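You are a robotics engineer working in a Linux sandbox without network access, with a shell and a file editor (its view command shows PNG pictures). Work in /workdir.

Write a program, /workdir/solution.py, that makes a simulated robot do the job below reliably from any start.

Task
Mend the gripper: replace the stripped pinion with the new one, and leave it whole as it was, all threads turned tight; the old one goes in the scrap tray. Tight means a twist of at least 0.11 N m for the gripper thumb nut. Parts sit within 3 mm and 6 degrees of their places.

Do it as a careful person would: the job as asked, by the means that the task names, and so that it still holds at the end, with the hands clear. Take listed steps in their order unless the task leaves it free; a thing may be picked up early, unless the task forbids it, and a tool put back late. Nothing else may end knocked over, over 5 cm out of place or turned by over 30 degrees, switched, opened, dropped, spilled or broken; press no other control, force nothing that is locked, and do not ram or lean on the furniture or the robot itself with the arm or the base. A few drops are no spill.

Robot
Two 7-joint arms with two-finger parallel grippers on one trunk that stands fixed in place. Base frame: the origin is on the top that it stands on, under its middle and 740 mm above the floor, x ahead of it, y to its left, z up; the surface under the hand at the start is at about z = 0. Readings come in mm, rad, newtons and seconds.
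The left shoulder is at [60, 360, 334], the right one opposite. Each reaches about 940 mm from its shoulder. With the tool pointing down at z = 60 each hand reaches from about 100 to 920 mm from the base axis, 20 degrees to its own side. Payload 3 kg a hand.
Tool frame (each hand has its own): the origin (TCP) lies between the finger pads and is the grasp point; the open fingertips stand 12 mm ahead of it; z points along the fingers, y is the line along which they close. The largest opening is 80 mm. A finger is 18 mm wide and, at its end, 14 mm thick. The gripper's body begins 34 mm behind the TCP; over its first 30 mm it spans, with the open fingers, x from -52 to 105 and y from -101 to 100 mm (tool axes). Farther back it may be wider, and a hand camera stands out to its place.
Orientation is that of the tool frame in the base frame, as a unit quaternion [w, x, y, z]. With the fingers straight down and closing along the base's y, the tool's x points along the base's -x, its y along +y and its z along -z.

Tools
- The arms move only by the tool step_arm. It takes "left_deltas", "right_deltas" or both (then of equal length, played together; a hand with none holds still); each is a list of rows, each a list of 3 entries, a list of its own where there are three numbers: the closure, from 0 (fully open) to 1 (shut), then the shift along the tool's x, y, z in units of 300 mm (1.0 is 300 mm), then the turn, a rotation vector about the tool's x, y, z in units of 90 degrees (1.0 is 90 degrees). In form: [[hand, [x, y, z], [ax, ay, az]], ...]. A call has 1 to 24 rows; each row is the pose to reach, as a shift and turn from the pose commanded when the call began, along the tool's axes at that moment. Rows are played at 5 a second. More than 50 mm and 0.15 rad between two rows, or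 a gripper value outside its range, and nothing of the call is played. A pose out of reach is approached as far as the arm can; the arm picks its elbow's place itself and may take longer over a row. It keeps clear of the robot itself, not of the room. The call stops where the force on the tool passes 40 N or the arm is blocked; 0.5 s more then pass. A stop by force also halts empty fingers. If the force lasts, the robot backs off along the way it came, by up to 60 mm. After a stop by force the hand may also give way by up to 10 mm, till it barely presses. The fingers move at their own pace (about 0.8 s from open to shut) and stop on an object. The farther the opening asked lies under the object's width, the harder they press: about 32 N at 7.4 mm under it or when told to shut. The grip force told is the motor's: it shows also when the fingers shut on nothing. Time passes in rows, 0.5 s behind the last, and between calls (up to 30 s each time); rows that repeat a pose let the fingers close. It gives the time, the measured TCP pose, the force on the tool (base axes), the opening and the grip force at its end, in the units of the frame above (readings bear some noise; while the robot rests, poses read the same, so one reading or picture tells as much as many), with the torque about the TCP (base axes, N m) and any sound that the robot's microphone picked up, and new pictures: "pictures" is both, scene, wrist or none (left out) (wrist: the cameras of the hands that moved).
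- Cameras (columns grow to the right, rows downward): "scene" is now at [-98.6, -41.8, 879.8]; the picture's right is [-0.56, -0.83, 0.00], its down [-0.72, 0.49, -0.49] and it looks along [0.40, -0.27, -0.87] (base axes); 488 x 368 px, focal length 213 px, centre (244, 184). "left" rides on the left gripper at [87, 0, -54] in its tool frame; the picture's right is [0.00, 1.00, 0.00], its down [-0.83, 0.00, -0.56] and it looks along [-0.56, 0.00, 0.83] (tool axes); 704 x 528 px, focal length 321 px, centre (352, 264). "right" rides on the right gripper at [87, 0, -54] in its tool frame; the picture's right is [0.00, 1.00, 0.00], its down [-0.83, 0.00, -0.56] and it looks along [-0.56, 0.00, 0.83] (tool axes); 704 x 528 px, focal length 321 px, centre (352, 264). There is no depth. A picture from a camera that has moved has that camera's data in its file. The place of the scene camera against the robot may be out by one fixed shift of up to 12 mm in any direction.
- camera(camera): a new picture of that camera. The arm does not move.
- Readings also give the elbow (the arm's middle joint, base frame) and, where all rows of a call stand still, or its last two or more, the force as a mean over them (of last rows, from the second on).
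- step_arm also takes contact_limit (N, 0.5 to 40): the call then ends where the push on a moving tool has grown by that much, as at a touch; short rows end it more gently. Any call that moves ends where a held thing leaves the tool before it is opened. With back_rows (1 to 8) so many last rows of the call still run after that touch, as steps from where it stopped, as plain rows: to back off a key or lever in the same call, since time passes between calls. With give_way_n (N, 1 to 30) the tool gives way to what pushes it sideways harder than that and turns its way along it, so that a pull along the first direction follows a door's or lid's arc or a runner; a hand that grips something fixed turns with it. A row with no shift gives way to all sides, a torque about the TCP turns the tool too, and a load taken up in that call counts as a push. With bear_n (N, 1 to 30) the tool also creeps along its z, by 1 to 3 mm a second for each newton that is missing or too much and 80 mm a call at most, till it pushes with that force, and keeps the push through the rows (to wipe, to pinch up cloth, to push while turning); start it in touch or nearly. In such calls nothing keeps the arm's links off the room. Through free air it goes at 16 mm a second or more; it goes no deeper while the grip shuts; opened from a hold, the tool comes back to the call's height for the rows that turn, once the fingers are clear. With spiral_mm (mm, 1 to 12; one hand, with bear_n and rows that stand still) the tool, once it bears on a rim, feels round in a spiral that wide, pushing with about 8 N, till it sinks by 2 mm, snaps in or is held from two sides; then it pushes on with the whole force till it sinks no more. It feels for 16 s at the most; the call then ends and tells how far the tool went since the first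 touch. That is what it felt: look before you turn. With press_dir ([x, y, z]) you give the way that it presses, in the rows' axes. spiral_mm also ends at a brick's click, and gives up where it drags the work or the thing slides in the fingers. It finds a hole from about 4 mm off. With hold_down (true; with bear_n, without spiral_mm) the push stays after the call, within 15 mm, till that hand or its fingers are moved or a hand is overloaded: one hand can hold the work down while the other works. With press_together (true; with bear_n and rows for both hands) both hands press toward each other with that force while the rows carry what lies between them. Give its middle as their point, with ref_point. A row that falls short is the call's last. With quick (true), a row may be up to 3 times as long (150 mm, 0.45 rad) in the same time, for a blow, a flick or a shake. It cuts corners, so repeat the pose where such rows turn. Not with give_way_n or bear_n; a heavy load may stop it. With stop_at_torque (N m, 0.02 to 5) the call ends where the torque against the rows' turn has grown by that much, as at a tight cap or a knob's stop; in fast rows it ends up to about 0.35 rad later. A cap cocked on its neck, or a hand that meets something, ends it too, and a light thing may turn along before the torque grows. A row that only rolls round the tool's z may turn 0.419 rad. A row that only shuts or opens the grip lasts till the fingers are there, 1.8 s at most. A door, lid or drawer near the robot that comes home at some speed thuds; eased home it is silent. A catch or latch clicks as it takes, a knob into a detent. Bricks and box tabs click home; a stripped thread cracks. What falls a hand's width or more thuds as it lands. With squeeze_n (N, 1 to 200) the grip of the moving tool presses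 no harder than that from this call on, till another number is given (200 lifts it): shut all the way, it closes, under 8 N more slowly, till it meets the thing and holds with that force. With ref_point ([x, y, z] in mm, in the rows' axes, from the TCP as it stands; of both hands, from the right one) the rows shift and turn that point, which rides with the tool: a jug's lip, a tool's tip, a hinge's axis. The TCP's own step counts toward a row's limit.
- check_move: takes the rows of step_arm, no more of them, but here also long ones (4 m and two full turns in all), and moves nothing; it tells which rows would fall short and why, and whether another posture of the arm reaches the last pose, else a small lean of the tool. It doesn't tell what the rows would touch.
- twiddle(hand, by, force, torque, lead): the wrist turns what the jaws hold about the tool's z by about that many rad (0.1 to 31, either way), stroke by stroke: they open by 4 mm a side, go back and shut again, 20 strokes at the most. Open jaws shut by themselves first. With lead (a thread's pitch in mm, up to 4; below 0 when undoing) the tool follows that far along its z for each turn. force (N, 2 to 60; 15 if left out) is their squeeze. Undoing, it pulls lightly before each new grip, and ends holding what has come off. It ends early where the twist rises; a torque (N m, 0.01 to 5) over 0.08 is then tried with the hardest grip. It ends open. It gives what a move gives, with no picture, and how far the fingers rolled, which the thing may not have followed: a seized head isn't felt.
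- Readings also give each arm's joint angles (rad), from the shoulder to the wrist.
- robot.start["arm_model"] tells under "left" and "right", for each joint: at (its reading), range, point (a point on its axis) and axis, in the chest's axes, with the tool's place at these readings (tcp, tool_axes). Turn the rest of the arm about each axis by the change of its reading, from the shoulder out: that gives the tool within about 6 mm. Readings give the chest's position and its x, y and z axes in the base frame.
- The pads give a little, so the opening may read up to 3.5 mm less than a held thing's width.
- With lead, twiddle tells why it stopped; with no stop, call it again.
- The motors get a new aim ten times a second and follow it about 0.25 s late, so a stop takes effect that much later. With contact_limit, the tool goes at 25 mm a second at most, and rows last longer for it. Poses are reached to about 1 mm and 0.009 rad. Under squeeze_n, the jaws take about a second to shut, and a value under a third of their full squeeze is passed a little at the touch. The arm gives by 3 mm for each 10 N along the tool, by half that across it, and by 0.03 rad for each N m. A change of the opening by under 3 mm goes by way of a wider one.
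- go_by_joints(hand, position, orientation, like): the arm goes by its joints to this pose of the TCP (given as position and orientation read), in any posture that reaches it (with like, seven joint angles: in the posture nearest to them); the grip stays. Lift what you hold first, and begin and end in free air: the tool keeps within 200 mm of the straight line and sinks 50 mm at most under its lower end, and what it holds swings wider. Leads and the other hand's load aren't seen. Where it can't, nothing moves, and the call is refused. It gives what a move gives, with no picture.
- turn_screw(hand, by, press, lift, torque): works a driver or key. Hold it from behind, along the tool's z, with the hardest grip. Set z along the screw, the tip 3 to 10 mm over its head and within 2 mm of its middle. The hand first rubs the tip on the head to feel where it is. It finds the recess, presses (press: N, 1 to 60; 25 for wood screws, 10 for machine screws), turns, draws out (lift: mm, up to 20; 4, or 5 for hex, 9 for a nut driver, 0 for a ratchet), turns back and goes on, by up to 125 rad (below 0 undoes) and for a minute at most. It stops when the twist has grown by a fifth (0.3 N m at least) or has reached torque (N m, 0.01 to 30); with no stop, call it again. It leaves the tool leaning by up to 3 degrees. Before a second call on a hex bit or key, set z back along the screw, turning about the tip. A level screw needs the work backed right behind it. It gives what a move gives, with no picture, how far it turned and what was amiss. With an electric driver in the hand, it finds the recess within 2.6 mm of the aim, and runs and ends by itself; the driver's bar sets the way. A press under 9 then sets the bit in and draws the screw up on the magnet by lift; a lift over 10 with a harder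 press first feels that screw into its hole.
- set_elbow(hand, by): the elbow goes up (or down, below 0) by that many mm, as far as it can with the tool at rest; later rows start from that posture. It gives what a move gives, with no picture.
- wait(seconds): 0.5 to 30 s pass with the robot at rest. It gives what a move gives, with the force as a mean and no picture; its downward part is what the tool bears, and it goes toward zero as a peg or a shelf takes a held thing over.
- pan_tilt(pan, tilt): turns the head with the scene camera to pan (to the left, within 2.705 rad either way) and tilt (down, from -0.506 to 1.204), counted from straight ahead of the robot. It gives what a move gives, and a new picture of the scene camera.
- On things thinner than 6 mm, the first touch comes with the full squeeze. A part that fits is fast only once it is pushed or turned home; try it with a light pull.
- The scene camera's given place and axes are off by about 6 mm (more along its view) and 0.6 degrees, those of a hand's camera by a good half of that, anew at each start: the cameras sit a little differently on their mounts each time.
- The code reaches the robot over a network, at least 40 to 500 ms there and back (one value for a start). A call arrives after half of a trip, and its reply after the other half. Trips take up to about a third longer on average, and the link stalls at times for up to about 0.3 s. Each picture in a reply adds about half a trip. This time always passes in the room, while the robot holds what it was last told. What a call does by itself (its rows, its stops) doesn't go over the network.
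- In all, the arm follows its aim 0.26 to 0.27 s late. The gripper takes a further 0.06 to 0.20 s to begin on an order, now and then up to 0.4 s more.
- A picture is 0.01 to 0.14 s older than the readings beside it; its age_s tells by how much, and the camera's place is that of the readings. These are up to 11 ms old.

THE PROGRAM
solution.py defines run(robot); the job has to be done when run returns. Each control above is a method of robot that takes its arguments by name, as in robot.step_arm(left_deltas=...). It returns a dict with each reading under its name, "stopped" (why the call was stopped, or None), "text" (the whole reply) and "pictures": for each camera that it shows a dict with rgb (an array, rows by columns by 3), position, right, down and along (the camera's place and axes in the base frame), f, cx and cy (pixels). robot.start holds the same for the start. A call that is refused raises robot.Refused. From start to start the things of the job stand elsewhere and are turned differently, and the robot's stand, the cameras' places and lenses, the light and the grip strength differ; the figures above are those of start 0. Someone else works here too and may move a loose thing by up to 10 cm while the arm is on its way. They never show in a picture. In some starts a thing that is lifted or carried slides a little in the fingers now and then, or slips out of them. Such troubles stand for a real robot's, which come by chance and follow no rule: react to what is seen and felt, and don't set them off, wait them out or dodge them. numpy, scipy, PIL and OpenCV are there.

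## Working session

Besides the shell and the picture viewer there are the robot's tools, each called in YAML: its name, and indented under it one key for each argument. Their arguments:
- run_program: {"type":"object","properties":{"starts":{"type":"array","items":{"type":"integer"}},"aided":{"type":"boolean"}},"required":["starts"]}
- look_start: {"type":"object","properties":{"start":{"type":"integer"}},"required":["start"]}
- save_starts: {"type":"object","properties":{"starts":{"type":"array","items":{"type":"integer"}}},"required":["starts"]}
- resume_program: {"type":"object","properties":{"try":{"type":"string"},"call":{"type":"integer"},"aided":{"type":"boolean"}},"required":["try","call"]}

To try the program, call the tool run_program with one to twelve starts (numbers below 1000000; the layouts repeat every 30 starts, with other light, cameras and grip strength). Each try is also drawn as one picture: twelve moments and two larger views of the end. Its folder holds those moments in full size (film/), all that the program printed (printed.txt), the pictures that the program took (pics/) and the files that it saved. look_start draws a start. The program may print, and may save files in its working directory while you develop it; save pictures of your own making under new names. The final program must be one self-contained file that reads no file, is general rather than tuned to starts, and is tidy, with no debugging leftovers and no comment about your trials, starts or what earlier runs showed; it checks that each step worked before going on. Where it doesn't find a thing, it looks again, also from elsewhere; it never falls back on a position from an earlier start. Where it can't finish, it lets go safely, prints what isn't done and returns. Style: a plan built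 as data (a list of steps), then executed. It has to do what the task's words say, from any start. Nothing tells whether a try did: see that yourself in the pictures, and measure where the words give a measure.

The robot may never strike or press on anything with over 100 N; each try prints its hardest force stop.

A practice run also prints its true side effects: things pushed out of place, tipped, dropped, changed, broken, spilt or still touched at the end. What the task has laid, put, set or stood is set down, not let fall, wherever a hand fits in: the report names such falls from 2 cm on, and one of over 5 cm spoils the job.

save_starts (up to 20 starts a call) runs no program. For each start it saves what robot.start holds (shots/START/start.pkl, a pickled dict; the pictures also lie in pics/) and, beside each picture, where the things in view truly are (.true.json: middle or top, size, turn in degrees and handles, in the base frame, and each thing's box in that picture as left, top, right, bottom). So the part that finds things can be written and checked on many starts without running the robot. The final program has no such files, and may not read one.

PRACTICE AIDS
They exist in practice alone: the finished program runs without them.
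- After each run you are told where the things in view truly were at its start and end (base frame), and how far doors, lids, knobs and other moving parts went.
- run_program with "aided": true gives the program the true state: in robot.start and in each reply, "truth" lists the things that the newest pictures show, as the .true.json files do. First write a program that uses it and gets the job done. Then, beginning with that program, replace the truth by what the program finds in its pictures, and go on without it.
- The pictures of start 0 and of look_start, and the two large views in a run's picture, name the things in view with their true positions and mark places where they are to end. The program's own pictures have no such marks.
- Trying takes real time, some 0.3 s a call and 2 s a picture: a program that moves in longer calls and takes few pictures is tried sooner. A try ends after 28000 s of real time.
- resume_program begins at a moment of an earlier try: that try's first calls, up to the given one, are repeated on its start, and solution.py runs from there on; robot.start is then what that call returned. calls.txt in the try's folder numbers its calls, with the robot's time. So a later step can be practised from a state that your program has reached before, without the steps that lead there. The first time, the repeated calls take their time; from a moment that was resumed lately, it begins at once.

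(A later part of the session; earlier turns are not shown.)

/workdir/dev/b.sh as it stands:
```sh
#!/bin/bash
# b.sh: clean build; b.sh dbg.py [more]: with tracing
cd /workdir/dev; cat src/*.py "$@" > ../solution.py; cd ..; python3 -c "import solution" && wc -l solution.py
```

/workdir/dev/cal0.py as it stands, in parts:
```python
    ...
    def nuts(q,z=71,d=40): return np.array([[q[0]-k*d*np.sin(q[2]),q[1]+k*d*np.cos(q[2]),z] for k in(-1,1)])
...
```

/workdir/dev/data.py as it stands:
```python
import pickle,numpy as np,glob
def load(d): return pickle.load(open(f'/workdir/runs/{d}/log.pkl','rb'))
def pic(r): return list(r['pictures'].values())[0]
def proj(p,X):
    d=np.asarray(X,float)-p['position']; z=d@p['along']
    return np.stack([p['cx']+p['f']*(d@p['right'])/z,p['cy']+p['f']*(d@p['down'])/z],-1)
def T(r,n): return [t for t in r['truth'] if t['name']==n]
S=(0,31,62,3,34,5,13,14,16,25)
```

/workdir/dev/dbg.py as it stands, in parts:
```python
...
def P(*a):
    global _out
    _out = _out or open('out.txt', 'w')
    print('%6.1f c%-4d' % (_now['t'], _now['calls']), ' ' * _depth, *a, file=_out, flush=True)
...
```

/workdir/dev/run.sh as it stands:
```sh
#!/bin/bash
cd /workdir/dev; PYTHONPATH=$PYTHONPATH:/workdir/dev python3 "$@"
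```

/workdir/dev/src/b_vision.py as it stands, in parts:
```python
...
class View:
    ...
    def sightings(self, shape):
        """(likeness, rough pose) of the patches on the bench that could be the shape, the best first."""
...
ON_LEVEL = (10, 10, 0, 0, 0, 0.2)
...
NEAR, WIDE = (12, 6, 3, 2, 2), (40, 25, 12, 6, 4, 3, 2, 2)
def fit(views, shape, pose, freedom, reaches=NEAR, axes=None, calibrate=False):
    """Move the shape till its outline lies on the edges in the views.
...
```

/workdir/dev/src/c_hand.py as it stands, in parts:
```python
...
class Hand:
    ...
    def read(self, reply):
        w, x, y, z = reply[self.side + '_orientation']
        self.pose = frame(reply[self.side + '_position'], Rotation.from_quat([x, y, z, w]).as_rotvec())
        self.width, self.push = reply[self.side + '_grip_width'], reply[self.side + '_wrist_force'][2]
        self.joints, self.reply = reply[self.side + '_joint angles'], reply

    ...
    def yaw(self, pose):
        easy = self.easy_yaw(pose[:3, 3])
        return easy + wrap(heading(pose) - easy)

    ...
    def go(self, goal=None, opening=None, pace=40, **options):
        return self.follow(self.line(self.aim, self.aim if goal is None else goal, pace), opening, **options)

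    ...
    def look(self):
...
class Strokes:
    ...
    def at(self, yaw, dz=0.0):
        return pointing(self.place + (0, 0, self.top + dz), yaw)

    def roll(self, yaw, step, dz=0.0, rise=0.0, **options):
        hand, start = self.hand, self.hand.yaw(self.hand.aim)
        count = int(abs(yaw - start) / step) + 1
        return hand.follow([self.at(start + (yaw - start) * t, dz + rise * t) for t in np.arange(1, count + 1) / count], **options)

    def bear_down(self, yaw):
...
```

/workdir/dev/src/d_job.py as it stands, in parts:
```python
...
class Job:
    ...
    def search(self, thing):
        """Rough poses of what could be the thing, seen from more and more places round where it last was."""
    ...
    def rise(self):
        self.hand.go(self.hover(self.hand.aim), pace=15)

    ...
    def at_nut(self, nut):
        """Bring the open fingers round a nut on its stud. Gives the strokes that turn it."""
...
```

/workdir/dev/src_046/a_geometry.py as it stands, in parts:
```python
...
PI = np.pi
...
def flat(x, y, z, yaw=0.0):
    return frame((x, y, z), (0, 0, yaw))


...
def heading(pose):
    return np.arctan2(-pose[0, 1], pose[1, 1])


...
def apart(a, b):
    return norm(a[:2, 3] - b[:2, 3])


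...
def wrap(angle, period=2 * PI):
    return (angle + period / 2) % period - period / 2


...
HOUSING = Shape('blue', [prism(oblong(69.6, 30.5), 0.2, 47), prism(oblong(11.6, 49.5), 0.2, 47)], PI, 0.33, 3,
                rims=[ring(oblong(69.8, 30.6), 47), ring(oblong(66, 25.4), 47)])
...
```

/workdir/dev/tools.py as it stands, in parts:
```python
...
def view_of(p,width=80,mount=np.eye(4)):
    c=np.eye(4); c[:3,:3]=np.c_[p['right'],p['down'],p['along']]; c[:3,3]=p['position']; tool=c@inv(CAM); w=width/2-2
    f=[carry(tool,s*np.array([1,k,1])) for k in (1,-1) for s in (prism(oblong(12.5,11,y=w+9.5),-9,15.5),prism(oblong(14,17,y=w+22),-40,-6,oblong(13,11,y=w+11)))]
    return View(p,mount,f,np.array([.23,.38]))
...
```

run_program:
  starts: [1523,1516]
  aided: true

```text
start 1523: the program ran to its end; ended at 112 s after 66 calls; force stops 0; side effects: none; picture: runs/048_start1523/film.png
truly, at the start (base frame, mm): gripper housing middle [308.0, -100.0, 33.0], turned -56.0 degrees; gripper jaw middle [309.0, -116.0, 65.0], turned -56.0 degrees; gripper jaw middle [307.0, -85.0, 65.0], turned 124.0 degrees; pinion middle [231.0, 115.0, 12.0], turned 73.0 degrees; bearing bridge middle [308.0, -100.0, 51.0], turned -56.0 degrees; stripped pinion middle [308.0, -100.0, 48.0], turned -56.0 degrees; grip scrap tray top [286.0, -276.0, 4.0], turned -1.0 degrees; gripper leaflet middle [545.0, -212.0, 133.0], turned -84.0 degrees; scrap tray middle [286.0, -276.0, 12.0], turned -1.0 degrees; pinion board middle [311.0, 134.0, 7.0], turned -97.0 degrees
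truly, at the end (base frame, mm): gripper housing middle [308.0, -100.0, 33.0], turned -56.0 degrees; gripper jaw middle [309.0, -116.0, 65.0], turned -56.0 degrees; gripper jaw middle [307.0, -85.0, 65.0], turned 124.0 degrees; pinion middle [231.0, 115.0, 12.0], turned 73.0 degrees; bearing bridge middle [308.0, -100.0, 51.0], turned -56.0 degrees; gripper thumb nut middle [341.0, -78.0, 63.0], turned -56.0 degrees; grip scrap tray top [286.0, -276.0, 4.0], turned -1.0 degrees
Could not stuck: there is no room for the new pinion
Could not free the hand: there is no room for the new pinion
Could not free the hand: there is no room for the new pinion
Could not free the hand: there is no room for the new pinion
Not done: stuck

start 1516: the program ran to its end; ended at 107 s after 63 calls; force stops 0; side effects: none; picture: runs/048_start1516/film.png
truly, at the start (base frame, mm): gripper housing middle [350.0, 34.0, 33.0], turned -74.0 degrees; gripper jaw middle [346.0, 19.0, 65.0], turned -74.0 degrees; gripper jaw middle [354.0, 49.0, 65.0], turned 106.0 degrees; pinion middle [404.0, 271.0, 17.0], turned 130.0 degrees; bearing bridge middle [350.0, 34.0, 51.0], turned -74.0 degrees; grip scrap tray top [292.0, -209.0, 4.0], turned -83.0 degrees; gripper leaflet middle [612.0, -17.0, 133.0], turned -88.0 degrees; scrap tray middle [292.0, -209.0, 12.0], turned -83.0 degrees; pinion board middle [348.0, 290.0, 7.0], turned -90.0 degrees
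truly, at the end (base frame, mm): gripper housing middle [350.0, 34.0, 33.0], turned -74.0 degrees; gripper jaw middle [346.0, 19.0, 65.0], turned -74.0 degrees; gripper jaw middle [354.0, 49.0, 65.0], turned 106.0 degrees; pinion middle [405.0, 270.0, 17.0], turned 133.0 degrees; bearing bridge middle [350.0, 34.0, 51.0], turned -74.0 degrees; gripper thumb nut middle [311.0, 23.0, 63.0], turned -74.0 degrees; gripper thumb nut middle [388.0, 45.0, 63.0], turned -74.0 degrees; stripped pinion middle [350.0, 34.0, 48.0], turned -74.0 degrees; grip scrap tray top [292.0, -209.0, 4.0], turned -83.0 degrees
Could not stuck: there is no room for the new pinion
Could not free the hand: there is no room for the new pinion
Could not free the hand: there is no room for the new pinion
Could not free the hand: there is no room for the new pinion
Not done: stuck
```

```bash
cd /workdir/dev; cp -r src src_049; ./b.sh; awk 'length>130' ../solution.py; grep -n "open(\|pickle\|truth" ../solution.py; python3 -m pyflakes ../solution.py 2>&1 | head
```

```text
1771 solution.py
        return hand.follow([self.at(start + (yaw - start) * t, dz + rise * t) for t in np.arange(1, count + 1) / count], **options)
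python3.13: No module named pyflakes
```

run_program:
  starts: [1620,1622,1623,1625,1626,1627,1628,1629,1630,1631,1632,1633]

```text
start 1620: the program ran to its end; ended at 1166 s after 999 calls; force stops 0; side effects: none; picture: runs/049_start1620/film.png
truly, at the start (base frame, mm): gripper housing middle [319.0, -293.0, 33.0], turned -58.0 degrees; gripper jaw middle [319.0, -309.0, 65.0], turned -58.0 degrees; gripper jaw middle [319.0, -277.0, 65.0], turned 122.0 degrees; pinion middle [313.0, -39.0, 12.0], turned 91.0 degrees; bearing bridge middle [319.0, -293.0, 51.0], turned -58.0 degrees; gripper thumb nut middle [285.0, -314.0, 63.0], turned -58.0 degrees; gripper thumb nut middle [353.0, -272.0, 63.0], turned -58.0 degrees; stripped pinion middle [319.0, -293.0, 48.0], turned -58.0 degrees; grip scrap tray top [344.0, -510.0, 4.0], turned -80.0 degrees; gripper leaflet middle [579.0, -127.0, 133.0], turned -93.0 degrees; scrap tray middle [344.0, -510.0, 12.0], turned -80.0 degrees; pinion board middle [384.0, 56.0, 7.0], turned -117.0 degrees
truly, at the end (base frame, mm): gripper housing middle [319.0, -293.0, 33.0], turned -59.0 degrees; gripper jaw middle [318.0, -309.0, 65.0], turned -59.0 degrees; gripper jaw middle [319.0, -279.0, 65.0], turned 121.0 degrees; pinion middle [319.0, -293.0, 48.0], turned 58.0 degrees; bearing bridge middle [319.0, -293.0, 51.0], turned -59.0 degrees; gripper thumb nut middle [284.0, -314.0, 63.0], turned 61.0 degrees; gripper thumb nut middle [353.0, -273.0, 63.0], turned -16.0 degrees; stripped pinion middle [339.0, -489.0, 16.0], turned -80.0 degrees; grip scrap tray top [344.0, -510.0, 4.0], turned -80.0 degrees
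Could not screw on the second thumb nut: the second thumb nut slipped out of the fingers
The gripper is mended, and the stripped pinion is in the scrap tray.

start 1622: the program ran to its end; ended at 1175 s after 836 calls; force stops 0; side effects: none; picture: runs/049_start1622/film.png
truly, at the start (base frame, mm): gripper housing middle [309.0, -117.0, 33.0], turned -106.0 degrees; gripper jaw middle [297.0, -128.0, 65.0], turned -106.0 degrees; gripper jaw middle [320.0, -107.0, 65.0], turned 74.0 degrees; pinion middle [324.0, 54.0, 12.0], turned 74.0 degrees; bearing bridge middle [309.0, -117.0, 51.0], turned -106.0 degrees; gripper thumb nut middle [270.0, -106.0, 63.0], turned -106.0 degrees; gripper thumb nut middle [347.0, -128.0, 63.0], turned -106.0 degrees; grip scrap tray top [146.0, -136.0, 4.0], turned -8.0 degrees; gripper leaflet middle [553.0, -140.0, 133.0], turned -92.0 degrees; pinion board middle [344.0, 151.0, 7.0], turned -100.0 degrees
truly, at the end (base frame, mm): gripper housing middle [309.0, -117.0, 33.0], turned -106.0 degrees; gripper jaw middle [297.0, -127.0, 65.0], turned -107.0 degrees; gripper jaw middle [320.0, -106.0, 65.0], turned 74.0 degrees; pinion middle [308.0, -117.0, 48.0], turned 71.0 degrees; bearing bridge middle [309.0, -117.0, 51.0], turned -106.0 degrees; gripper thumb nut middle [270.0, -106.0, 63.0], turned -15.0 degrees; gripper thumb nut middle [347.0, -128.0, 63.0], turned 51.0 degrees; stripped pinion middle [127.0, -135.0, 16.0], turned -99.0 degrees; grip scrap tray top [146.0, -136.0, 4.0], turned -8.0 degrees
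The gripper is mended, and the stripped pinion is in the scrap tray.

start 1623: the program ran to its end; ended at 1104 s after 941 calls; force stops 0; side effects: none; picture: runs/049_start1623/film.png
truly, at the start (base frame, mm): gripper housing middle [317.0, 46.0, 33.0], turned -77.0 degrees; gripper jaw middle [312.0, 31.0, 65.0], turned -77.0 degrees; gripper jaw middle [322.0, 61.0, 65.0], turned 103.0 degrees; pinion middle [313.0, 392.0, 12.0], turned 135.0 degrees; bearing bridge middle [317.0, 46.0, 51.0], turned -77.0 degrees; grip scrap tray top [389.0, -225.0, 4.0], turned -95.0 degrees; gripper leaflet middle [591.0, 64.0, 133.0], turned -83.0 degrees; pinion board middle [370.0, 282.0, 7.0], turned -94.0 degrees; scrap tray middle [389.0, -225.0, 12.0], turned -95.0 degrees
truly, at the end (base frame, mm): gripper housing middle [317.0, 45.0, 33.0], turned -77.0 degrees; gripper jaw middle [312.0, 30.0, 65.0], turned -77.0 degrees; gripper jaw middle [322.0, 60.0, 65.0], turned 103.0 degrees; pinion middle [317.0, 45.0, 48.0], turned -167.0 degrees; bearing bridge middle [317.0, 45.0, 51.0], turned -78.0 degrees; gripper thumb nut middle [278.0, 37.0, 63.0], turned 106.0 degrees; gripper thumb nut middle [356.0, 54.0, 63.0], turned 108.0 degrees; stripped pinion middle [391.0, -208.0, 16.0], turned -66.0 degrees; grip scrap tray top [389.0, -225.0, 4.0], turned -95.0 degrees
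The gripper is mended, and the stripped pinion is in the scrap tray.

start 1625: the program ran to its end; ended at 1481 s after 966 calls; force stops 0; side effects: none; picture: runs/049_start1625/film.png
truly, at the start (base frame, mm): gripper housing middle [281.0, 36.0, 33.0], turned -87.0 degrees; gripper jaw middle [274.0, 22.0, 65.0], turned -87.0 degrees; gripper jaw middle [288.0, 50.0, 65.0], turned 93.0 degrees; pinion middle [451.0, 9.0, 12.0], turned 89.0 degrees; bearing bridge middle [281.0, 36.0, 51.0], turned -87.0 degrees; grip scrap tray top [295.0, -174.0, 4.0], turned -60.0 degrees; gripper leaflet middle [599.0, 38.0, 133.0], turned -92.0 degrees; pinion board middle [407.0, 287.0, 7.0], turned -103.0 degrees; scrap tray middle [295.0, -174.0, 12.0], turned -60.0 degrees
truly, at the end (base frame, mm): gripper housing middle [359.0, 39.0, 33.0], turned 93.0 degrees; gripper jaw middle [366.0, 53.0, 65.0], turned 94.0 degrees; gripper jaw middle [351.0, 25.0, 65.0], turned -86.0 degrees; pinion middle [359.0, 39.0, 48.0], turned -28.0 degrees; bearing bridge middle [358.0, 39.0, 51.0], turned 93.0 degrees; gripper thumb nut middle [399.0, 41.0, 63.0], turned -101.0 degrees; gripper thumb nut middle [319.0, 36.0, 63.0], turned -104.0 degrees; stripped pinion middle [285.0, -159.0, 16.0], turned -91.0 degrees; grip scrap tray top [295.0, -174.0, 4.0], turned -60.0 degrees
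The gripper is mended, and the stripped pinion is in the scrap tray.

start 1626: the program ran to its end; ended at 1028 s after 899 calls; force stops 0; side effects: none; picture: runs/049_start1626/film.png
truly, at the start (base frame, mm): gripper housing middle [248.0, 20.0, 33.0], turned -105.0 degrees; gripper jaw middle [237.0, 9.0, 65.0], turned -105.0 degrees; gripper jaw middle [260.0, 31.0, 65.0], turned 75.0 degrees; pinion middle [374.0, 96.0, 12.0], turned -120.0 degrees; bearing bridge middle [248.0, 20.0, 51.0], turned -105.0 degrees; grip scrap tray top [331.0, -148.0, 4.0], turned 80.0 degrees; gripper leaflet middle [605.0, -72.0, 133.0], turned -82.0 degrees; pinion board middle [363.0, 233.0, 7.0], turned -75.0 degrees; scrap tray middle [331.0, -148.0, 12.0], turned 80.0 degrees
truly, at the end (base frame, mm): gripper housing middle [246.0, 21.0, 33.0], turned -106.0 degrees; gripper jaw middle [236.0, 10.0, 65.0], turned -108.0 degrees; gripper jaw middle [258.0, 32.0, 65.0], turned 74.0 degrees; pinion middle [247.0, 21.0, 48.0], turned -47.0 degrees; bearing bridge middle [247.0, 20.0, 51.0], turned -106.0 degrees; gripper thumb nut middle [208.0, 32.0, 63.0], turned 82.0 degrees; gripper thumb nut middle [285.0, 10.0, 63.0], turned 72.0 degrees; stripped pinion middle [329.0, -167.0, 16.0], turned -128.0 degrees; grip scrap tray top [331.0, -148.0, 4.0], turned 80.0 degrees
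The gripper is mended, and the stripped pinion is in the scrap tray.

start 1627: the program ran to its end; ended at 1050 s after 907 calls; force stops 0; side effects: none; picture: runs/049_start1627/film.png
truly, at the start (base frame, mm): gripper housing middle [337.0, 62.0, 33.0], turned -112.0 degrees; gripper jaw middle [325.0, 52.0, 65.0], turned -112.0 degrees; gripper jaw middle [350.0, 71.0, 65.0], turned 68.0 degrees; pinion middle [147.0, 83.0, 12.0], turned -45.0 degrees; bearing bridge middle [337.0, 62.0, 51.0], turned -112.0 degrees; gripper thumb nut middle [300.0, 77.0, 63.0], turned -112.0 degrees; gripper thumb nut middle [375.0, 47.0, 63.0], turned -112.0 degrees; grip scrap tray top [255.0, -108.0, 4.0], turned -30.0 degrees; gripper leaflet middle [555.0, 12.0, 133.0], turned -89.0 degrees; pinion board middle [301.0, 231.0, 7.0], turned -115.0 degrees
truly, at the end (base frame, mm): gripper housing middle [338.0, 63.0, 33.0], turned -113.0 degrees; gripper jaw middle [326.0, 55.0, 65.0], turned -113.0 degrees; gripper jaw middle [351.0, 72.0, 65.0], turned 67.0 degrees; pinion middle [339.0, 63.0, 48.0], turned -27.0 degrees; bearing bridge middle [339.0, 63.0, 51.0], turned -113.0 degrees; gripper thumb nut middle [302.0, 79.0, 63.0], turned 75.0 degrees; gripper thumb nut middle [375.0, 48.0, 63.0], turned 41.0 degrees; stripped pinion middle [254.0, -108.0, 16.0], turned -107.0 degrees; grip scrap tray top [255.0, -108.0, 4.0], turned -30.0 degrees
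The gripper is mended, and the stripped pinion is in the scrap tray.

start 1628: the program ran to its end; ended at 1411 s after 993 calls; force stops 0; side effects: none; picture: runs/049_start1628/film.png
truly, at the start (base frame, mm): gripper housing middle [333.0, -118.0, 33.0], turned -81.0 degrees; gripper jaw middle [327.0, -133.0, 65.0], turned -81.0 degrees; gripper jaw middle [338.0, -104.0, 65.0], turned 99.0 degrees; pinion middle [278.0, 67.0, 20.0], turned 168.0 degrees; bearing bridge middle [333.0, -118.0, 51.0], turned -81.0 degrees; gripper thumb nut middle [293.0, -125.0, 63.0], turned -81.0 degrees; gripper thumb nut middle [372.0, -112.0, 63.0], turned -81.0 degrees; stripped pinion middle [333.0, -118.0, 48.0], turned -81.0 degrees; grip scrap tray top [255.0, -387.0, 4.0], turned -68.0 degrees; gripper leaflet middle [540.0, -232.0, 133.0], turned -91.0 degrees; scrap tray middle [255.0, -387.0, 12.0], turned -68.0 degrees; pinion board middle [313.0, 97.0, 7.0], turned -100.0 degrees
truly, at the end (base frame, mm): gripper housing middle [332.0, -118.0, 33.0], turned -81.0 degrees; gripper jaw middle [327.0, -132.0, 65.0], turned -82.0 degrees; gripper jaw middle [338.0, -104.0, 65.0], turned 99.0 degrees; pinion middle [332.0, -118.0, 48.0], turned -142.0 degrees; bearing bridge middle [333.0, -118.0, 51.0], turned -81.0 degrees; gripper thumb nut middle [293.0, -124.0, 63.0], turned 106.0 degrees; gripper thumb nut middle [372.0, -112.0, 63.0], turned 84.0 degrees; stripped pinion middle [247.0, -373.0, 16.0], turned -99.0 degrees; grip scrap tray top [255.0, -387.0, 4.0], turned -68.0 degrees
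Could not put on the bearing bridge: the fingers did not close on the bearing bridge
The gripper is mended, and the stripped pinion is in the scrap tray.

start 1629: the program ran to its end; ended at 1427 s after 890 calls; force stops 0; side effects: none; picture: runs/049_start1629/film.png
truly, at the start (base frame, mm): gripper housing middle [285.0, 74.0, 33.0], turned -132.0 degrees; gripper jaw middle [270.0, 70.0, 65.0], turned -132.0 degrees; gripper jaw middle [300.0, 79.0, 65.0], turned 48.0 degrees; pinion middle [471.0, 136.0, 12.0], turned -60.0 degrees; bearing bridge middle [285.0, 74.0, 51.0], turned -132.0 degrees; gripper thumb nut middle [256.0, 101.0, 63.0], turned -132.0 degrees; gripper thumb nut middle [315.0, 48.0, 63.0], turned -132.0 degrees; grip scrap tray top [326.0, -187.0, 4.0], turned -99.0 degrees; gripper leaflet middle [616.0, 54.0, 133.0], turned -87.0 degrees; pinion board middle [400.0, 300.0, 7.0], turned -97.0 degrees; scrap tray middle [326.0, -187.0, 12.0], turned -99.0 degrees
truly, at the end (base frame, mm): gripper housing middle [284.0, 73.0, 33.0], turned -129.0 degrees; gripper jaw middle [269.0, 67.0, 65.0], turned -129.0 degrees; gripper jaw middle [298.0, 78.0, 65.0], turned 51.0 degrees; pinion middle [284.0, 72.0, 48.0], turned -42.0 degrees; bearing bridge middle [284.0, 72.0, 51.0], turned -129.0 degrees; gripper thumb nut middle [253.0, 98.0, 63.0], turned 59.0 degrees; gripper thumb nut middle [315.0, 47.0, 63.0], turned 54.0 degrees; stripped pinion middle [329.0, -168.0, 16.0], turned -132.0 degrees; grip scrap tray top [326.0, -187.0, 4.0], turned -99.0 degrees
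The gripper is mended, and the stripped pinion is in the scrap tray.

start 1630: the program ran to its end; ended at 1258 s after 944 calls; force stops 0; side effects: none; picture: runs/049_start1630/film.png
truly, at the start (base frame, mm): gripper housing middle [329.0, 56.0, 33.0], turned -73.0 degrees; gripper jaw middle [325.0, 41.0, 65.0], turned -73.0 degrees; gripper jaw middle [333.0, 71.0, 65.0], turned 107.0 degrees; pinion middle [197.0, 106.0, 12.0], turned -105.0 degrees; bearing bridge middle [329.0, 56.0, 51.0], turned -73.0 degrees; gripper thumb nut middle [291.0, 45.0, 63.0], turned -73.0 degrees; gripper thumb nut middle [367.0, 68.0, 63.0], turned -73.0 degrees; grip scrap tray top [292.0, -160.0, 4.0], turned -57.0 degrees; gripper leaflet middle [547.0, 37.0, 133.0], turned -86.0 degrees; scrap tray middle [292.0, -160.0, 12.0], turned -57.0 degrees; pinion board middle [296.0, 337.0, 7.0], turned -79.0 degrees
truly, at the end (base frame, mm): gripper housing middle [330.0, 56.0, 33.0], turned -73.0 degrees; gripper jaw middle [326.0, 40.0, 65.0], turned -73.0 degrees; gripper jaw middle [334.0, 70.0, 65.0], turned 107.0 degrees; pinion middle [330.0, 55.0, 48.0], turned -44.0 degrees; bearing bridge middle [330.0, 56.0, 51.0], turned -73.0 degrees; gripper thumb nut middle [292.0, 44.0, 63.0], turned 115.0 degrees; gripper thumb nut middle [368.0, 67.0, 63.0], turned 82.0 degrees; stripped pinion middle [280.0, -145.0, 16.0], turned -59.0 degrees; grip scrap tray top [292.0, -160.0, 4.0], turned -57.0 degrees
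The gripper is mended, and the stripped pinion is in the scrap tray.

start 1631: the program ran to its end; ended at 1488 s after 918 calls; force stops 0; side effects: none; picture: runs/049_start1631/film.png
truly, at the start (base frame, mm): gripper housing middle [322.0, -161.0, 33.0], turned -144.0 degrees; gripper jaw middle [307.0, -162.0, 65.0], turned -144.0 degrees; gripper jaw middle [338.0, -159.0, 65.0], turned 36.0 degrees; pinion middle [261.0, 44.0, 17.0], turned -114.0 degrees; bearing bridge middle [322.0, -161.0, 51.0], turned -144.0 degrees; gripper thumb nut middle [299.0, -129.0, 63.0], turned -144.0 degrees; gripper thumb nut middle [346.0, -193.0, 63.0], turned -144.0 degrees; stripped pinion middle [322.0, -161.0, 48.0], turned -144.0 degrees; grip scrap tray top [323.0, -404.0, 4.0], turned -61.0 degrees; gripper leaflet middle [550.0, -230.0, 133.0], turned -90.0 degrees; scrap tray middle [323.0, -404.0, 12.0], turned -61.0 degrees; pinion board middle [306.0, 85.0, 7.0], turned -74.0 degrees
truly, at the end (base frame, mm): gripper housing middle [322.0, -160.0, 33.0], turned -144.0 degrees; gripper jaw middle [307.0, -162.0, 65.0], turned -144.0 degrees; gripper jaw middle [336.0, -159.0, 65.0], turned 36.0 degrees; pinion middle [322.0, -160.0, 48.0], turned -146.0 degrees; bearing bridge middle [322.0, -160.0, 51.0], turned -144.0 degrees; gripper thumb nut middle [298.0, -128.0, 63.0], turned 21.0 degrees; gripper thumb nut middle [346.0, -193.0, 63.0], turned 39.0 degrees; stripped pinion middle [310.0, -389.0, 16.0], turned -151.0 degrees; grip scrap tray top [323.0, -404.0, 4.0], turned -61.0 degrees
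The gripper is mended, and the stripped pinion is in the scrap tray.

start 1632: the program ran to its end; ended at 1204 s after 940 calls; force stops 0; side effects: none; picture: runs/049_start1632/film.png
truly, at the start (base frame, mm): gripper housing middle [305.0, -65.0, 33.0], turned -104.0 degrees; gripper jaw middle [294.0, -76.0, 65.0], turned -104.0 degrees; gripper jaw middle [316.0, -54.0, 65.0], turned 76.0 degrees; pinion middle [105.0, -154.0, 12.0], turned -27.0 degrees; bearing bridge middle [305.0, -65.0, 51.0], turned -104.0 degrees; gripper leaflet middle [503.0, -140.0, 133.0], turned -92.0 degrees; pinion board middle [302.0, 141.0, 7.0], turned -108.0 degrees; scrap tray middle [265.0, -397.0, 12.0], turned -103.0 degrees
truly, at the end (base frame, mm): gripper housing middle [305.0, -66.0, 33.0], turned -105.0 degrees; gripper jaw middle [294.0, -78.0, 65.0], turned -105.0 degrees; gripper jaw middle [316.0, -55.0, 65.0], turned 75.0 degrees; pinion middle [305.0, -66.0, 48.0], turned 13.0 degrees; bearing bridge middle [305.0, -66.0, 51.0], turned -105.0 degrees; gripper thumb nut middle [266.0, -56.0, 63.0], turned 13.0 degrees; gripper thumb nut middle [343.0, -76.0, 63.0], turned 49.0 degrees; stripped pinion middle [268.0, -378.0, 16.0], turned -134.0 degrees; grip scrap tray top [265.0, -397.0, 4.0], turned -103.0 degrees
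The gripper is mended, and the stripped pinion is in the scrap tray.

start 1633: the program ran to its end; ended at 1301 s after 975 calls; force stops 0; side effects: none; picture: runs/049_start1633/film.png
truly, at the start (base frame, mm): gripper housing middle [123.0, 126.0, 33.0], turned -146.0 degrees; gripper jaw middle [107.0, 125.0, 65.0], turned -146.0 degrees; gripper jaw middle [139.0, 127.0, 65.0], turned 34.0 degrees; pinion middle [414.0, 248.0, 12.0], turned 130.0 degrees; bearing bridge middle [123.0, 126.0, 51.0], turned -146.0 degrees; grip scrap tray top [362.0, 102.0, 4.0], turned -78.0 degrees; pinion board middle [362.0, 426.0, 7.0], turned -59.0 degrees; gripper leaflet middle [591.0, 205.0, 133.0], turned -95.0 degrees; scrap tray middle [362.0, 102.0, 12.0], turned -78.0 degrees
truly, at the end (base frame, mm): gripper housing middle [123.0, 126.0, 33.0], turned -146.0 degrees; gripper jaw middle [107.0, 126.0, 65.0], turned -146.0 degrees; gripper jaw middle [138.0, 128.0, 65.0], turned 33.0 degrees; pinion middle [122.0, 126.0, 48.0], turned 154.0 degrees; bearing bridge middle [122.0, 126.0, 51.0], turned -147.0 degrees; gripper thumb nut middle [100.0, 160.0, 63.0], turned 18.0 degrees; gripper thumb nut middle [145.0, 93.0, 63.0], turned -18.0 degrees; stripped pinion middle [359.0, 101.0, 16.0], turned -137.0 degrees; grip scrap tray top [362.0, 102.0, 4.0], turned -78.0 degrees
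The gripper is mended, and the stripped pinion is in the scrap tray.
```

View /workdir/runs/049_start1625/film.png

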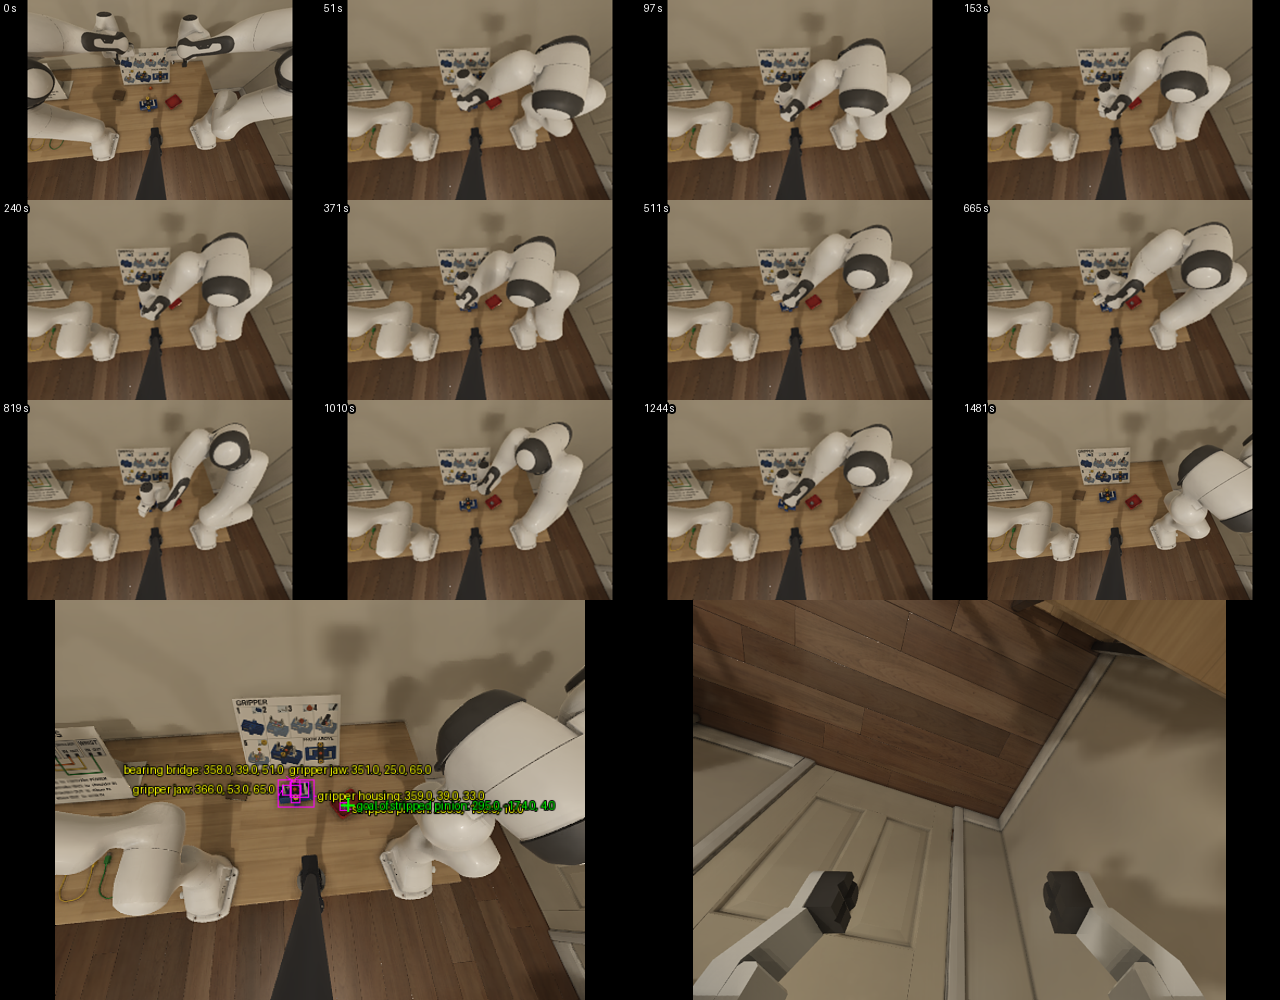

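```bash
cd /workdir/dev; cat > t75.py <<'E'
from tools import *
import sys
from PIL import Image
run=sys.argv[1]; times={int(l.split()[0]):l.split()[1] for l in open(f'/workdir/runs/{run}/calls.txt')}
wood={}; pose=flat(float(sys.argv[2]),float(sys.argv[3]),0,0)
for f in sorted(glob.glob(f'/workdir/runs/{run}/pics/*.json')):
    if 'scene' in f or '/000' in f: continue
    d=json.load(open(f)); d['rgb']=np.array(Image.open(f[:-4]+'png').convert('RGB')); n=int(f.split('/')[-1].split('_')[0])
    v=view_of(d); s=[s for s in v.sightings(HOUSING) if apart(s[1],pose)<150]
    if s:
        m=fit([v],HOUSING,s[0][1],ON_LEVEL,WIDE)
        print(f.split('/')[-1][:-5],times.get(n),'(%.0f %.0f y%.0f) q%.2f'%(*m.pose[:2,3],np.degrees(wrap(heading(m.pose),PI)),m.quality),'cam',np.round(d['position']).astype(int))
E
./run.sh t75.py 049_start1625 281 36
```

```text
005_left 8.2 (283 33 y-87) q0.72 cam [213 242 455]
007_left 11.4 (283 34 y-87) q0.72 cam [241 242 484]
010_right 15.5 (277 32 y-87) q0.65 cam [ 212 -242  452]
012_right 27.3 (278 33 y-87) q0.63 cam [ 240 -241  482]
023_right 49.3 (282 32 y-86) q0.69 cam [237 -46 265]
024_right 50.5 (282 32 y-86) q0.69 cam [237 -46 265]
028_right 55.8 (278 33 y-87) q0.74 cam [196  44 244]
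031_right 62.3 (278 32 y-87) q0.64 cam [196  44 188]
035_right 67.1 (282 32 y-87) q0.60 cam [238 -44 189]
039_right 71.6 (284 37 y-87) q0.54 cam [335 -36 189]
044_right 76.3 (283 39 y-87) q0.54 cam [363  15 188]
048_right 78.0 (283 39 y-87) q0.54 cam [363  15 188]
053_right 80.0 (283 39 y-87) q0.60 cam [325  15 188]
099_right 152.3 (283 1 y3) q0.15 cam [324  18 126]
1000_right None (324 78 y-3) q0.61 cam [340  -5 188]
1004_right None (324 78 y-3) q0.66 cam [340  -6 188]
1012_right None (324 77 y-3) q0.64 cam [313 -36 188]
1028_right None (356 35 y-87) q0.68 cam [270  33 188]
188_right 297.0 (281 40 y-84) q0.57 cam [318  -1 154]
204_right 316.4 (277 34 y-84) q0.62 cam [191  28 188]
208_right 323.6 (277 33 y-84) q0.59 cam [230  26 187]
245_right 397.8 (281 35 y-85) q0.50 cam [286 -40 127]
327_right 542.7 (280 29 y-78) q0.54 cam [268 -31 153]
341_right 563.8 (278 28 y-78) q0.55 cam [202 -12 189]
345_right 568.5 (278 28 y-78) q0.54 cam [202 -12 189]
349_right 575.1 (277 28 y-78) q0.61 cam [219  18 188]
380_right 627.9 (278 28 y-78) q0.64 cam [197 -11 190]
384_right 634.7 (281 29 y-78) q0.65 cam [248 -52 188]
409_right 670.4 (278 25 y-78) q0.65 cam [ 226 -228  185]
416_right 679.6 (293 1 y-88) q0.12 cam [469 -80 205]
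423_right 688.1 (276 28 y-78) q0.69 cam [191  39 187]
438_right 713.6 (281 27 y-78) q0.73 cam [337 -30 162]
440_right 715.7 (281 29 y-78) q0.60 cam [246 -50 162]
450_right 727.4 (278 28 y-78) q0.65 cam [200 -11 188]
454_right 733.0 (278 28 y-78) q0.66 cam [200 -11 188]
479_right 767.0 (277 28 y-78) q0.52 cam [219  18 149]
493_right 773.9 (277 28 y-78) q0.66 cam [190  13 188]
497_right 775.6 (277 28 y-79) q0.64 cam [190  14 188]
517_right 802.1 (279 28 y-78) q0.78 cam [265  42 175]
520_right 807.5 (281 35 y-78) q0.55 cam [309 -24 151]
533_right 835.0 (279 34 y-78) q0.59 cam [308 -26 188]
647_right 1032.4 (275 38 y-76) q0.59 cam [352  74 189]
663_right 1046.4 (276 37 y-76) q0.65 cam [385  61 188]
680_right 1059.6 (282 40 y-87) q0.62 cam [367  41 188]
703_right 1103.2 (276 19 y50) q0.06 cam [294 -64 135]
705_right 1107.1 (282 32 y-87) q0.56 cam [261 -27 151]
714_right 1123.9 (282 33 y-86) q0.60 cam [256 -24 188]
820_right 1290.4 (285 48 y76) q0.49 cam [363  16 188]
824_right 1295.7 (285 48 y76) q0.57 cam [365  22 188]
832_right 1307.4 (285 48 y76) q0.64 cam [391  16 188]
852_right 1317.6 (282 41 y-87) q0.57 cam [367  40 188]
856_right 1322.3 (282 40 y-87) q0.58 cam [327  33 189]
896_right 1387.3 (284 39 y-87) q0.51 cam [392  -9 188]
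948_right 1448.3 (323 82 y-3) q0.49 cam [364  15 188]
952_right 1454.4 (324 78 y-3) q0.60 cam [340  -5 188]
957_right 1463.2 (356 87 y32) q0.05 cam [444  72 188]
970_right None (324 78 y-3) q0.57 cam [340  -5 187]
974_right None (334 82 y-3) q0.53 cam [368  75 188]
996_right None (324 78 y-3) q0.61 cam [340  -5 188]
```

```bash
cd /workdir/dev; cat > t76.py <<'E'
import glob,re,numpy as np
rows=[]
for d in sorted(glob.glob('/workdir/runs/0[34]*_start*')):
    try: L=open(d+'/out.txt').read().split('\n')
    except FileNotFoundError: continue
    idx=[i for i,l in enumerate(L) if 'STEP tighten' in l]
    for i in idx:
        j=next((k for k in range(i+1,len(L)) if 'STEP' in L[k]),len(L)); seg=L[i:j]
        ys=[float(m[1]) for l in L[i:j+6] if (m:=re.search(r'track gripper housing . -> True q\S+ #\d+ \(\S+ \S+ \S+ y(\S+)',l))]
        st=[(re.search(r"torque': (\S+?)\}",l)[1], 'ask' if 'twist' in l or 'torque' in l.split('}')[1] else '-', re.search(r'F \[\S+ \S+ (\S+)\]',l)[1], l.split(' w ')[1][:4]) for l in seg if 'stop_at_torque' in l]
        rows.append((d.split('/')[-1],round(ys[-1]-ys[0]) if ys else None,st))
print(len(rows))
F=np.array([float(r[2][0][2]) for r in rows if r[2]]); print('Fz pct',np.percentile(F,[0,5,25,50,75,95,100]))
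sw=np.array([r[1] for r in rows if r[1] is not None]); print('swing pct',np.percentile(sw,[0,5,25,50,75,95,100]))
for r in rows:
    if len(r[2])>1 or (r[1] or 0)<-15: print(r)
E
python3 t76.py; grep -A7 "STEP tighten the first" ../runs/047_start1501/out.txt | cut -c1-220
```

```text
89
Fz pct [-0.6  -0.2   0.6   1.2   2.6  10.86 14.  ]
swing pct [-12.   -4.6  -1.    0.    1.    5.   10. ]
('031_start31', -6, [('0.18', '-', '9.5', '22.9'), ('0.09', 'ask', '0.4', '23.3'), ('0.15', 'ask', '-0.1', '22.5')])
('038_start1211', 5, [('0.18', '-', '8.9', '22.8'), ('0.09', 'ask', '0.1', '23.2'), ('0.15', 'ask', '0.9', '22.9')])
('038_start1211', 0, [('0.18', '-', '12.8', '22.8'), ('0.09', 'ask', '1.2', '23.0'), ('0.15', 'ask', '1.1', '23.2')])
('038_start1215', -1, [('0.18', '-', '9.6', '23.1'), ('0.09', 'ask', '0.0', '22.7'), ('0.15', 'ask', '0.6', '22.4')])
('038_start1227', 1, [('0.18', '-', '8.1', '22.8'), ('0.09', 'ask', '0.0', '23.3'), ('0.15', 'ask', '0.0', '23.0')])
('040_start1231', -5, [('0.18', '-', '10.9', '22.8'), ('0.09', 'ask', '2.6', '23.1'), ('0.15', 'ask', '1.5', '22.6')])
('040_start1234', -9, [('0.18', '-', '12.3', '22.8'), ('0.09', 'ask', '0.6', '22.9'), ('0.09', 'ask', '5.6', '22.4'), ('0.13', 'ask', '2.0', '23.0')])
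('040_start1243', 8, [('0.18', '-', '8.5', '22.6'), ('0.09', 'ask', '0.5', '23.0'), ('0.15', 'ask', '0.2', '22.7')])
('040_start1243', -1, [('0.18', '-', '14.0', '22.7'), ('0.09', 'ask', '0.7', '22.6'), ('0.15', 'ask', '0.9', '22.6')])
('040_start1247', 5, [('0.18', '-', '10.8', '22.7'), ('0.09', 'ask', '-0.2', '22.9'), ('0.15', 'ask', '0.1', '22.9')])
('045_start1292', 7, [('0.18', '-', '9.6', '23.3'), ('0.09', 'ask', '4.1', '23.0'), ('0.15', 'ask', '0.1', '22.3')])
('045_start1292', -9, [('0.18', '-', '9.6', '22.5'), ('0.09', 'ask', '0.4', '23.1'), ('0.15', 'ask', '0.8', '22.7')])
('045_start1295', 8, [('0.18', '-', '7.6', '22.7'), ('0.09', 'ask', '0.0', '23.0'), ('0.15', 'ask', '0.2', '22.8')])
('045_start1295', -12, [('0.18', '-', '10.4', '22.6'), ('0.09', 'ask', '1.9', '23.1'), ('0.15', 'ask', '1.3', '23.0')])
('045_start1300', 10, [('0.18', '-', '9.4', '23.0'), ('0.09', 'ask', '-0.2', '23.3'), ('0.09', 'ask', '-0.3', '23.3'), ('0.09', 'ask', '0.7', '23.5')])
('045_start1300', 0, [('0.18', '-', '8.4', '22.7'), ('0.09', 'ask', '0.2', '22.9'), ('0.09', 'ask', '1.1', '22.7'), ('0.13', 'ask', '0.7', '23.2')])
('045_start1301', 2, [('0.18', '-', '11.1', '23.2'), ('0.09', 'ask', '0.4', '23.2'), ('0.15', 'ask', '1.1', '22.6')])
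1210.7 c825   STEP tighten the first thumb nut [0.426, 0.152, 0.63]
1210.7 c825   tighten first thumb nut
1210.7 c825    install first thumb nut
1215.6 c829    track gripper housing . -> True q0.70 #63 (283.8 -48.8 0.0 y58.2 t0) err[-0.2  0.2 -0. ] y0 T0 jaws[-11.1, 10.5]
1215.6 c829    check_seat first thumb nut . -> -6.10 q1.00 #63 err[-0.2  0.2  5.9] y0 T0
1233.1 c856    span -2.7..0.5 top 71.0 z 73.5
1242.7 c863       ! {'stop_at_torque': 0.18} row 5 (left hand): the torque grew by the amount as [249.9, -29.7, 71.9] yaw -1.16 F [-0.6, 0.1, 0.8] w 23.3
1246.8 c866   STEP tighten the second thumb nut [0.38, 0.059, 0.721]
```

```bash
cd /workdir/dev; awk '/STEP tighten the first/{on=1} /STEP leave/{on=0} on' ../runs/045_start1300/out.txt | sed 's/   */ /g' | cut -c1-200; cat > x7.py <<'E'

# ======== practice: how much twist can be had
ATTEMPTS = 1
def _truth(job):
    job.hand.look()
    return [(t['name'][8:12], t['yaw']) for t in _now['truth'] if t['name'] == 'gripper housing' or t['name'] == 'gripper thumb nut' and norm(np.array(t['centre'][:2]) - job.hand.pose[:2, 3]) < 15]
def _probe(job):
    hand = job.hand; s = job.at_nut(job.nuts[0]); side = hand.side
    P('X truth', _truth(job))
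    for press, step in ((17, 0.08), (8, 0.08), (12, 0.08), (22, 0.08), (17, 0.16)):
        s.press, s.depth = press, 1.0 if press < 10 else 3.0
        start = (s.low + s.high) / 2 + 0.25
        s.roll(start, 0.4); s.bear_down(start); r = hand.reply
        out = [(r[side + '_ft_torque'][2], round(hand.push))]; grip = r[side + '_grip_force']
        for k in range(1, 5):
            s.roll(start - 0.12 * k, step * 1.6, -s.depth); r = hand.reply
            out.append((r[side + '_ft_torque'][2], round(hand.push)))
        hand.go(s.at(hand.yaw(hand.aim))); hand.go(opening=31)
        P('X press', press, 'step', step, 'depth', s.depth, 'grip', grip, out, _truth(job))
    job.rise()
def _make_plan(job):
    return [('find the things on the bench', job.survey), ('note', job.note_state), ('arrange', job.arrange), ('probe', _probe, job)]
E
./b.sh dbg.py x7.py
```

```text
1102.9 c750 STEP tighten the first thumb nut [1.213, 0.187, -0.208]
1102.9 c750 tighten first thumb nut
1102.9 c750 install first thumb nut
1107.7 c754 track gripper housing . -> True q0.68 #59 (326.5 55.8 0.0 y104.6 t0) err[-0.5 -1.2 -0. ] y-0 T0 jaws[-10.3, 14.5]
1107.7 c754 check_seat first thumb nut . -> -6.02 q0.99 #59 err[-1.2 -1.2 5.9] y0 T0
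1123.2 c781 span -0.6..2.6 top 71.0 z 72.4
1131.7 c787 ! {'stop_at_torque': 0.18} [288.1, 46.9, 70.8] yaw 0.84 F [-1.3, -1.8, 9.4] w 23.0
1140.3 c792 ! {'stop_at_torque': 0.09} row 2 (right hand): the torque grew by the amount a [287.2, 46.2, 71.3] yaw 2.56 F [0.6, 0.8, -0.2] w 23.3
1158.8 c802 ! {'stop_at_torque': 0.09} row 2 (right hand): the torque grew by the amount a [288.9, 45.5, 71.0] yaw 2.54 F [-0.4, -0.8, -0.3] w 23.3
1177.5 c812 ! {'stop_at_torque': 0.09} row 2 (right hand): the torque grew by the amount a [287.5, 46.2, 71.4] yaw 2.59 F [0.2, 0.3, 0.7] w 23.5
1179.9 c814 FAULT tighten the first thumb nut the first thumb nut does not come tight [0.88, 0.291, 0.157, 2.503, -0.126, 0.354, -1.442]
1179.9 c814 recover 
1183.1 c817 retreat 
1183.1 c818 x t: row 12, 13, 14 (row 12: joint 2, 7 at its end (1 is at the shoulder); short by 21.0 mm and 1.763 rad; another posture of 
1183.1 c819 x t: row 13, 14, 15, 16 (row 13: joint 2, 7 at its end (1 is at the shoulder); short by 17.0 mm and 1.553 rad; another posture
1183.1 c820 x t: row 14, 15, 16 (row 14: joint 2, 7 at its end (1 is at the shoulder); short by 21.0 mm and 1.78 rad; another posture of t
1183.1 c821 x t: row 14, 15, 16, 17 (row 14: joint 2, 7 at its end (1 is at the shoulder); short by 16.0 mm and 1.553 rad; another posture
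1183.1 c822 x t: row 12, 13, 14, 15, 16, 17, 18 (row 12: joint 2, 7 at its end (1 is at the shoulder); short by 11.0 mm and 1.204 rad; ano
1183.1 c823 x t: row 24 (row 24: joint 2, 7 at its end (1 is at the shoulder); short by 10.0 mm and 1.78 rad; another posture of the arm r
1183.1 c824 x t: row 13 (row 13: joint 2, 7 at its end (1 is at the shoulder); short by 20.0 mm and 1.745 rad; another posture of the arm 
1190.4 c827 joints [-0.131, -0.503, -0.372, 2.417, -0.188, 1.208, -0.272] [0.227, -1.265, -0.927, 2.374, -0.887, 1.752, 0.824] 
1190.4 c827 STEP tighten the first thumb nut [0.227, -1.265, -0.927]
1190.4 c827 tighten first thumb nut
1190.4 c827 install first thumb nut
1201.3 c832 elbow [2.815, -0.564, -1.827] [2.836, -0.52, -1.85] 
1203.3 c833 track gripper housing . -> True q0.66 #60 (323.3 61.7 0.0 y114.3 t0) err[-0.7 -1.3 -0. ] y0 T0 jaws[-11.9, 12.8]
1203.3 c833 check_seat first thumb nut . -> -5.99 q1.00 #60 err[-1.2 -0.8 5.9] y0 T0
1203.3 c834 x t: row 5, 6 (row 5: joint 1, 7 at its end (1 is at the shoulder); short by 2.0 mm and 0.07 rad; another posture of the arm r
1203.3 c835 x t: row 4 (row 4: joint 1, 7 at its end (1 is at the shoulder); short by 52.0 mm and 0.0 rad; another posture of the arm reac
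1211.8 c855 elbow [2.745, -0.778, -1.745] [2.827, -0.527, -1.84] 
1221.3 c862 span -0.2..3.0 top 71.0 z 72.7
1221.3 c863 elbow [2.857, -0.925, -1.915] [2.857, -0.923, -1.915] 
1229.4 c868 ! {'stop_at_torque': 0.18} [286.8, 45.8, 70.8] yaw 1.25 F [-0.5, -4.3, 8.4] w 22.7
1233.2 c871 elbow [2.852, -0.939, -1.906] [2.854, -0.927, -1.911] 
1239.2 c874 ! {'stop_at_torque': 0.09} row 3 (right hand): the torque grew by the amount a [287.8, 45.3, 71.1] yaw 2.79 F [0.9, 0.6, 0.2] w 22.9
1243.4 c877 elbow [2.812, -1.04, -1.862] [2.85, -0.934, -1.908] 
1255.7 c884 elbow [2.847, -0.939, -1.904] [2.852, -0.923, -1.911] 
1261.8 c887 ! {'stop_at_torque': 0.09} row 3 (right hand): the torque grew by the amount a [287.4, 44.5, 70.8] yaw 2.78 F [-0.5, -2.1, 1.1] w 22.7
1266.1 c890 elbow [2.815, -1.038, -1.864] [2.855, -0.929, -1.911] 
1272.3 c893 ! {'stop_at_torque': 0.13} row 4 (right hand): the torque grew by the amount a [286.9, 45.5, 70.8] yaw 1.47 F [0.9, -1.1, 0.7] w 23.2
1277.6 c896 STEP tighten the second thumb nut [2.728, -0.885, -1.712]
1277.6 c896 tighten second thumb nut
1277.6 c896 install second thumb nut
1277.6 c896 retreat 
1285.2 c900 joints [0.201, -1.22, -0.927, 2.377, -0.859, 1.716, 0.801] [0.229, -1.262, -0.929, 2.372, -0.887, 1.752, 0.829] 
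1295.3 c905 elbow [2.859, -0.855, -1.854] [2.857, -0.853, -1.855] 
1297.4 c906 track gripper housing . -> True q0.63 #61 (324.8 56.1 0.0 y105.1 t0) err[-1.2 -0.9 -0. ] y0 T0 jaws[-11.7, 12.0]
1297.4 c906 check_seat second thumb nut . -> -6.28 q1.00 #61 err[-0.6 -0.4 5.9] y0 T0
1297.4 c907 x t: row 4, 5, 6 (row 4: joint 1, 7 at its end (1 is at the shoulder); short by 1.0 mm and 0.087 rad; another posture of the a
1297.4 c908 x t: row 4 (row 4: joint 1, 7 at its end (1 is at the shoulder); short by 63.0 mm and 0.0 rad; another posture of the arm reac
1305.5 c928 elbow [2.77, -1.025, -1.759] [2.85, -0.768, -1.888] 
1315.1 c935 span -0.3..2.9 top 71.0 z 72.6
1315.1 c936 elbow [2.861, -1.059, -1.918] [2.861, -1.059, -1.918] 
1324.1 c942 ! {'stop_at_torque': 0.18} row 5 (right hand): the torque grew by the amount a [363.5, 67.2, 70.9] yaw 1.26 F [-0.9, -1.5, 1.0] w 22.7
1949 solution.py
```

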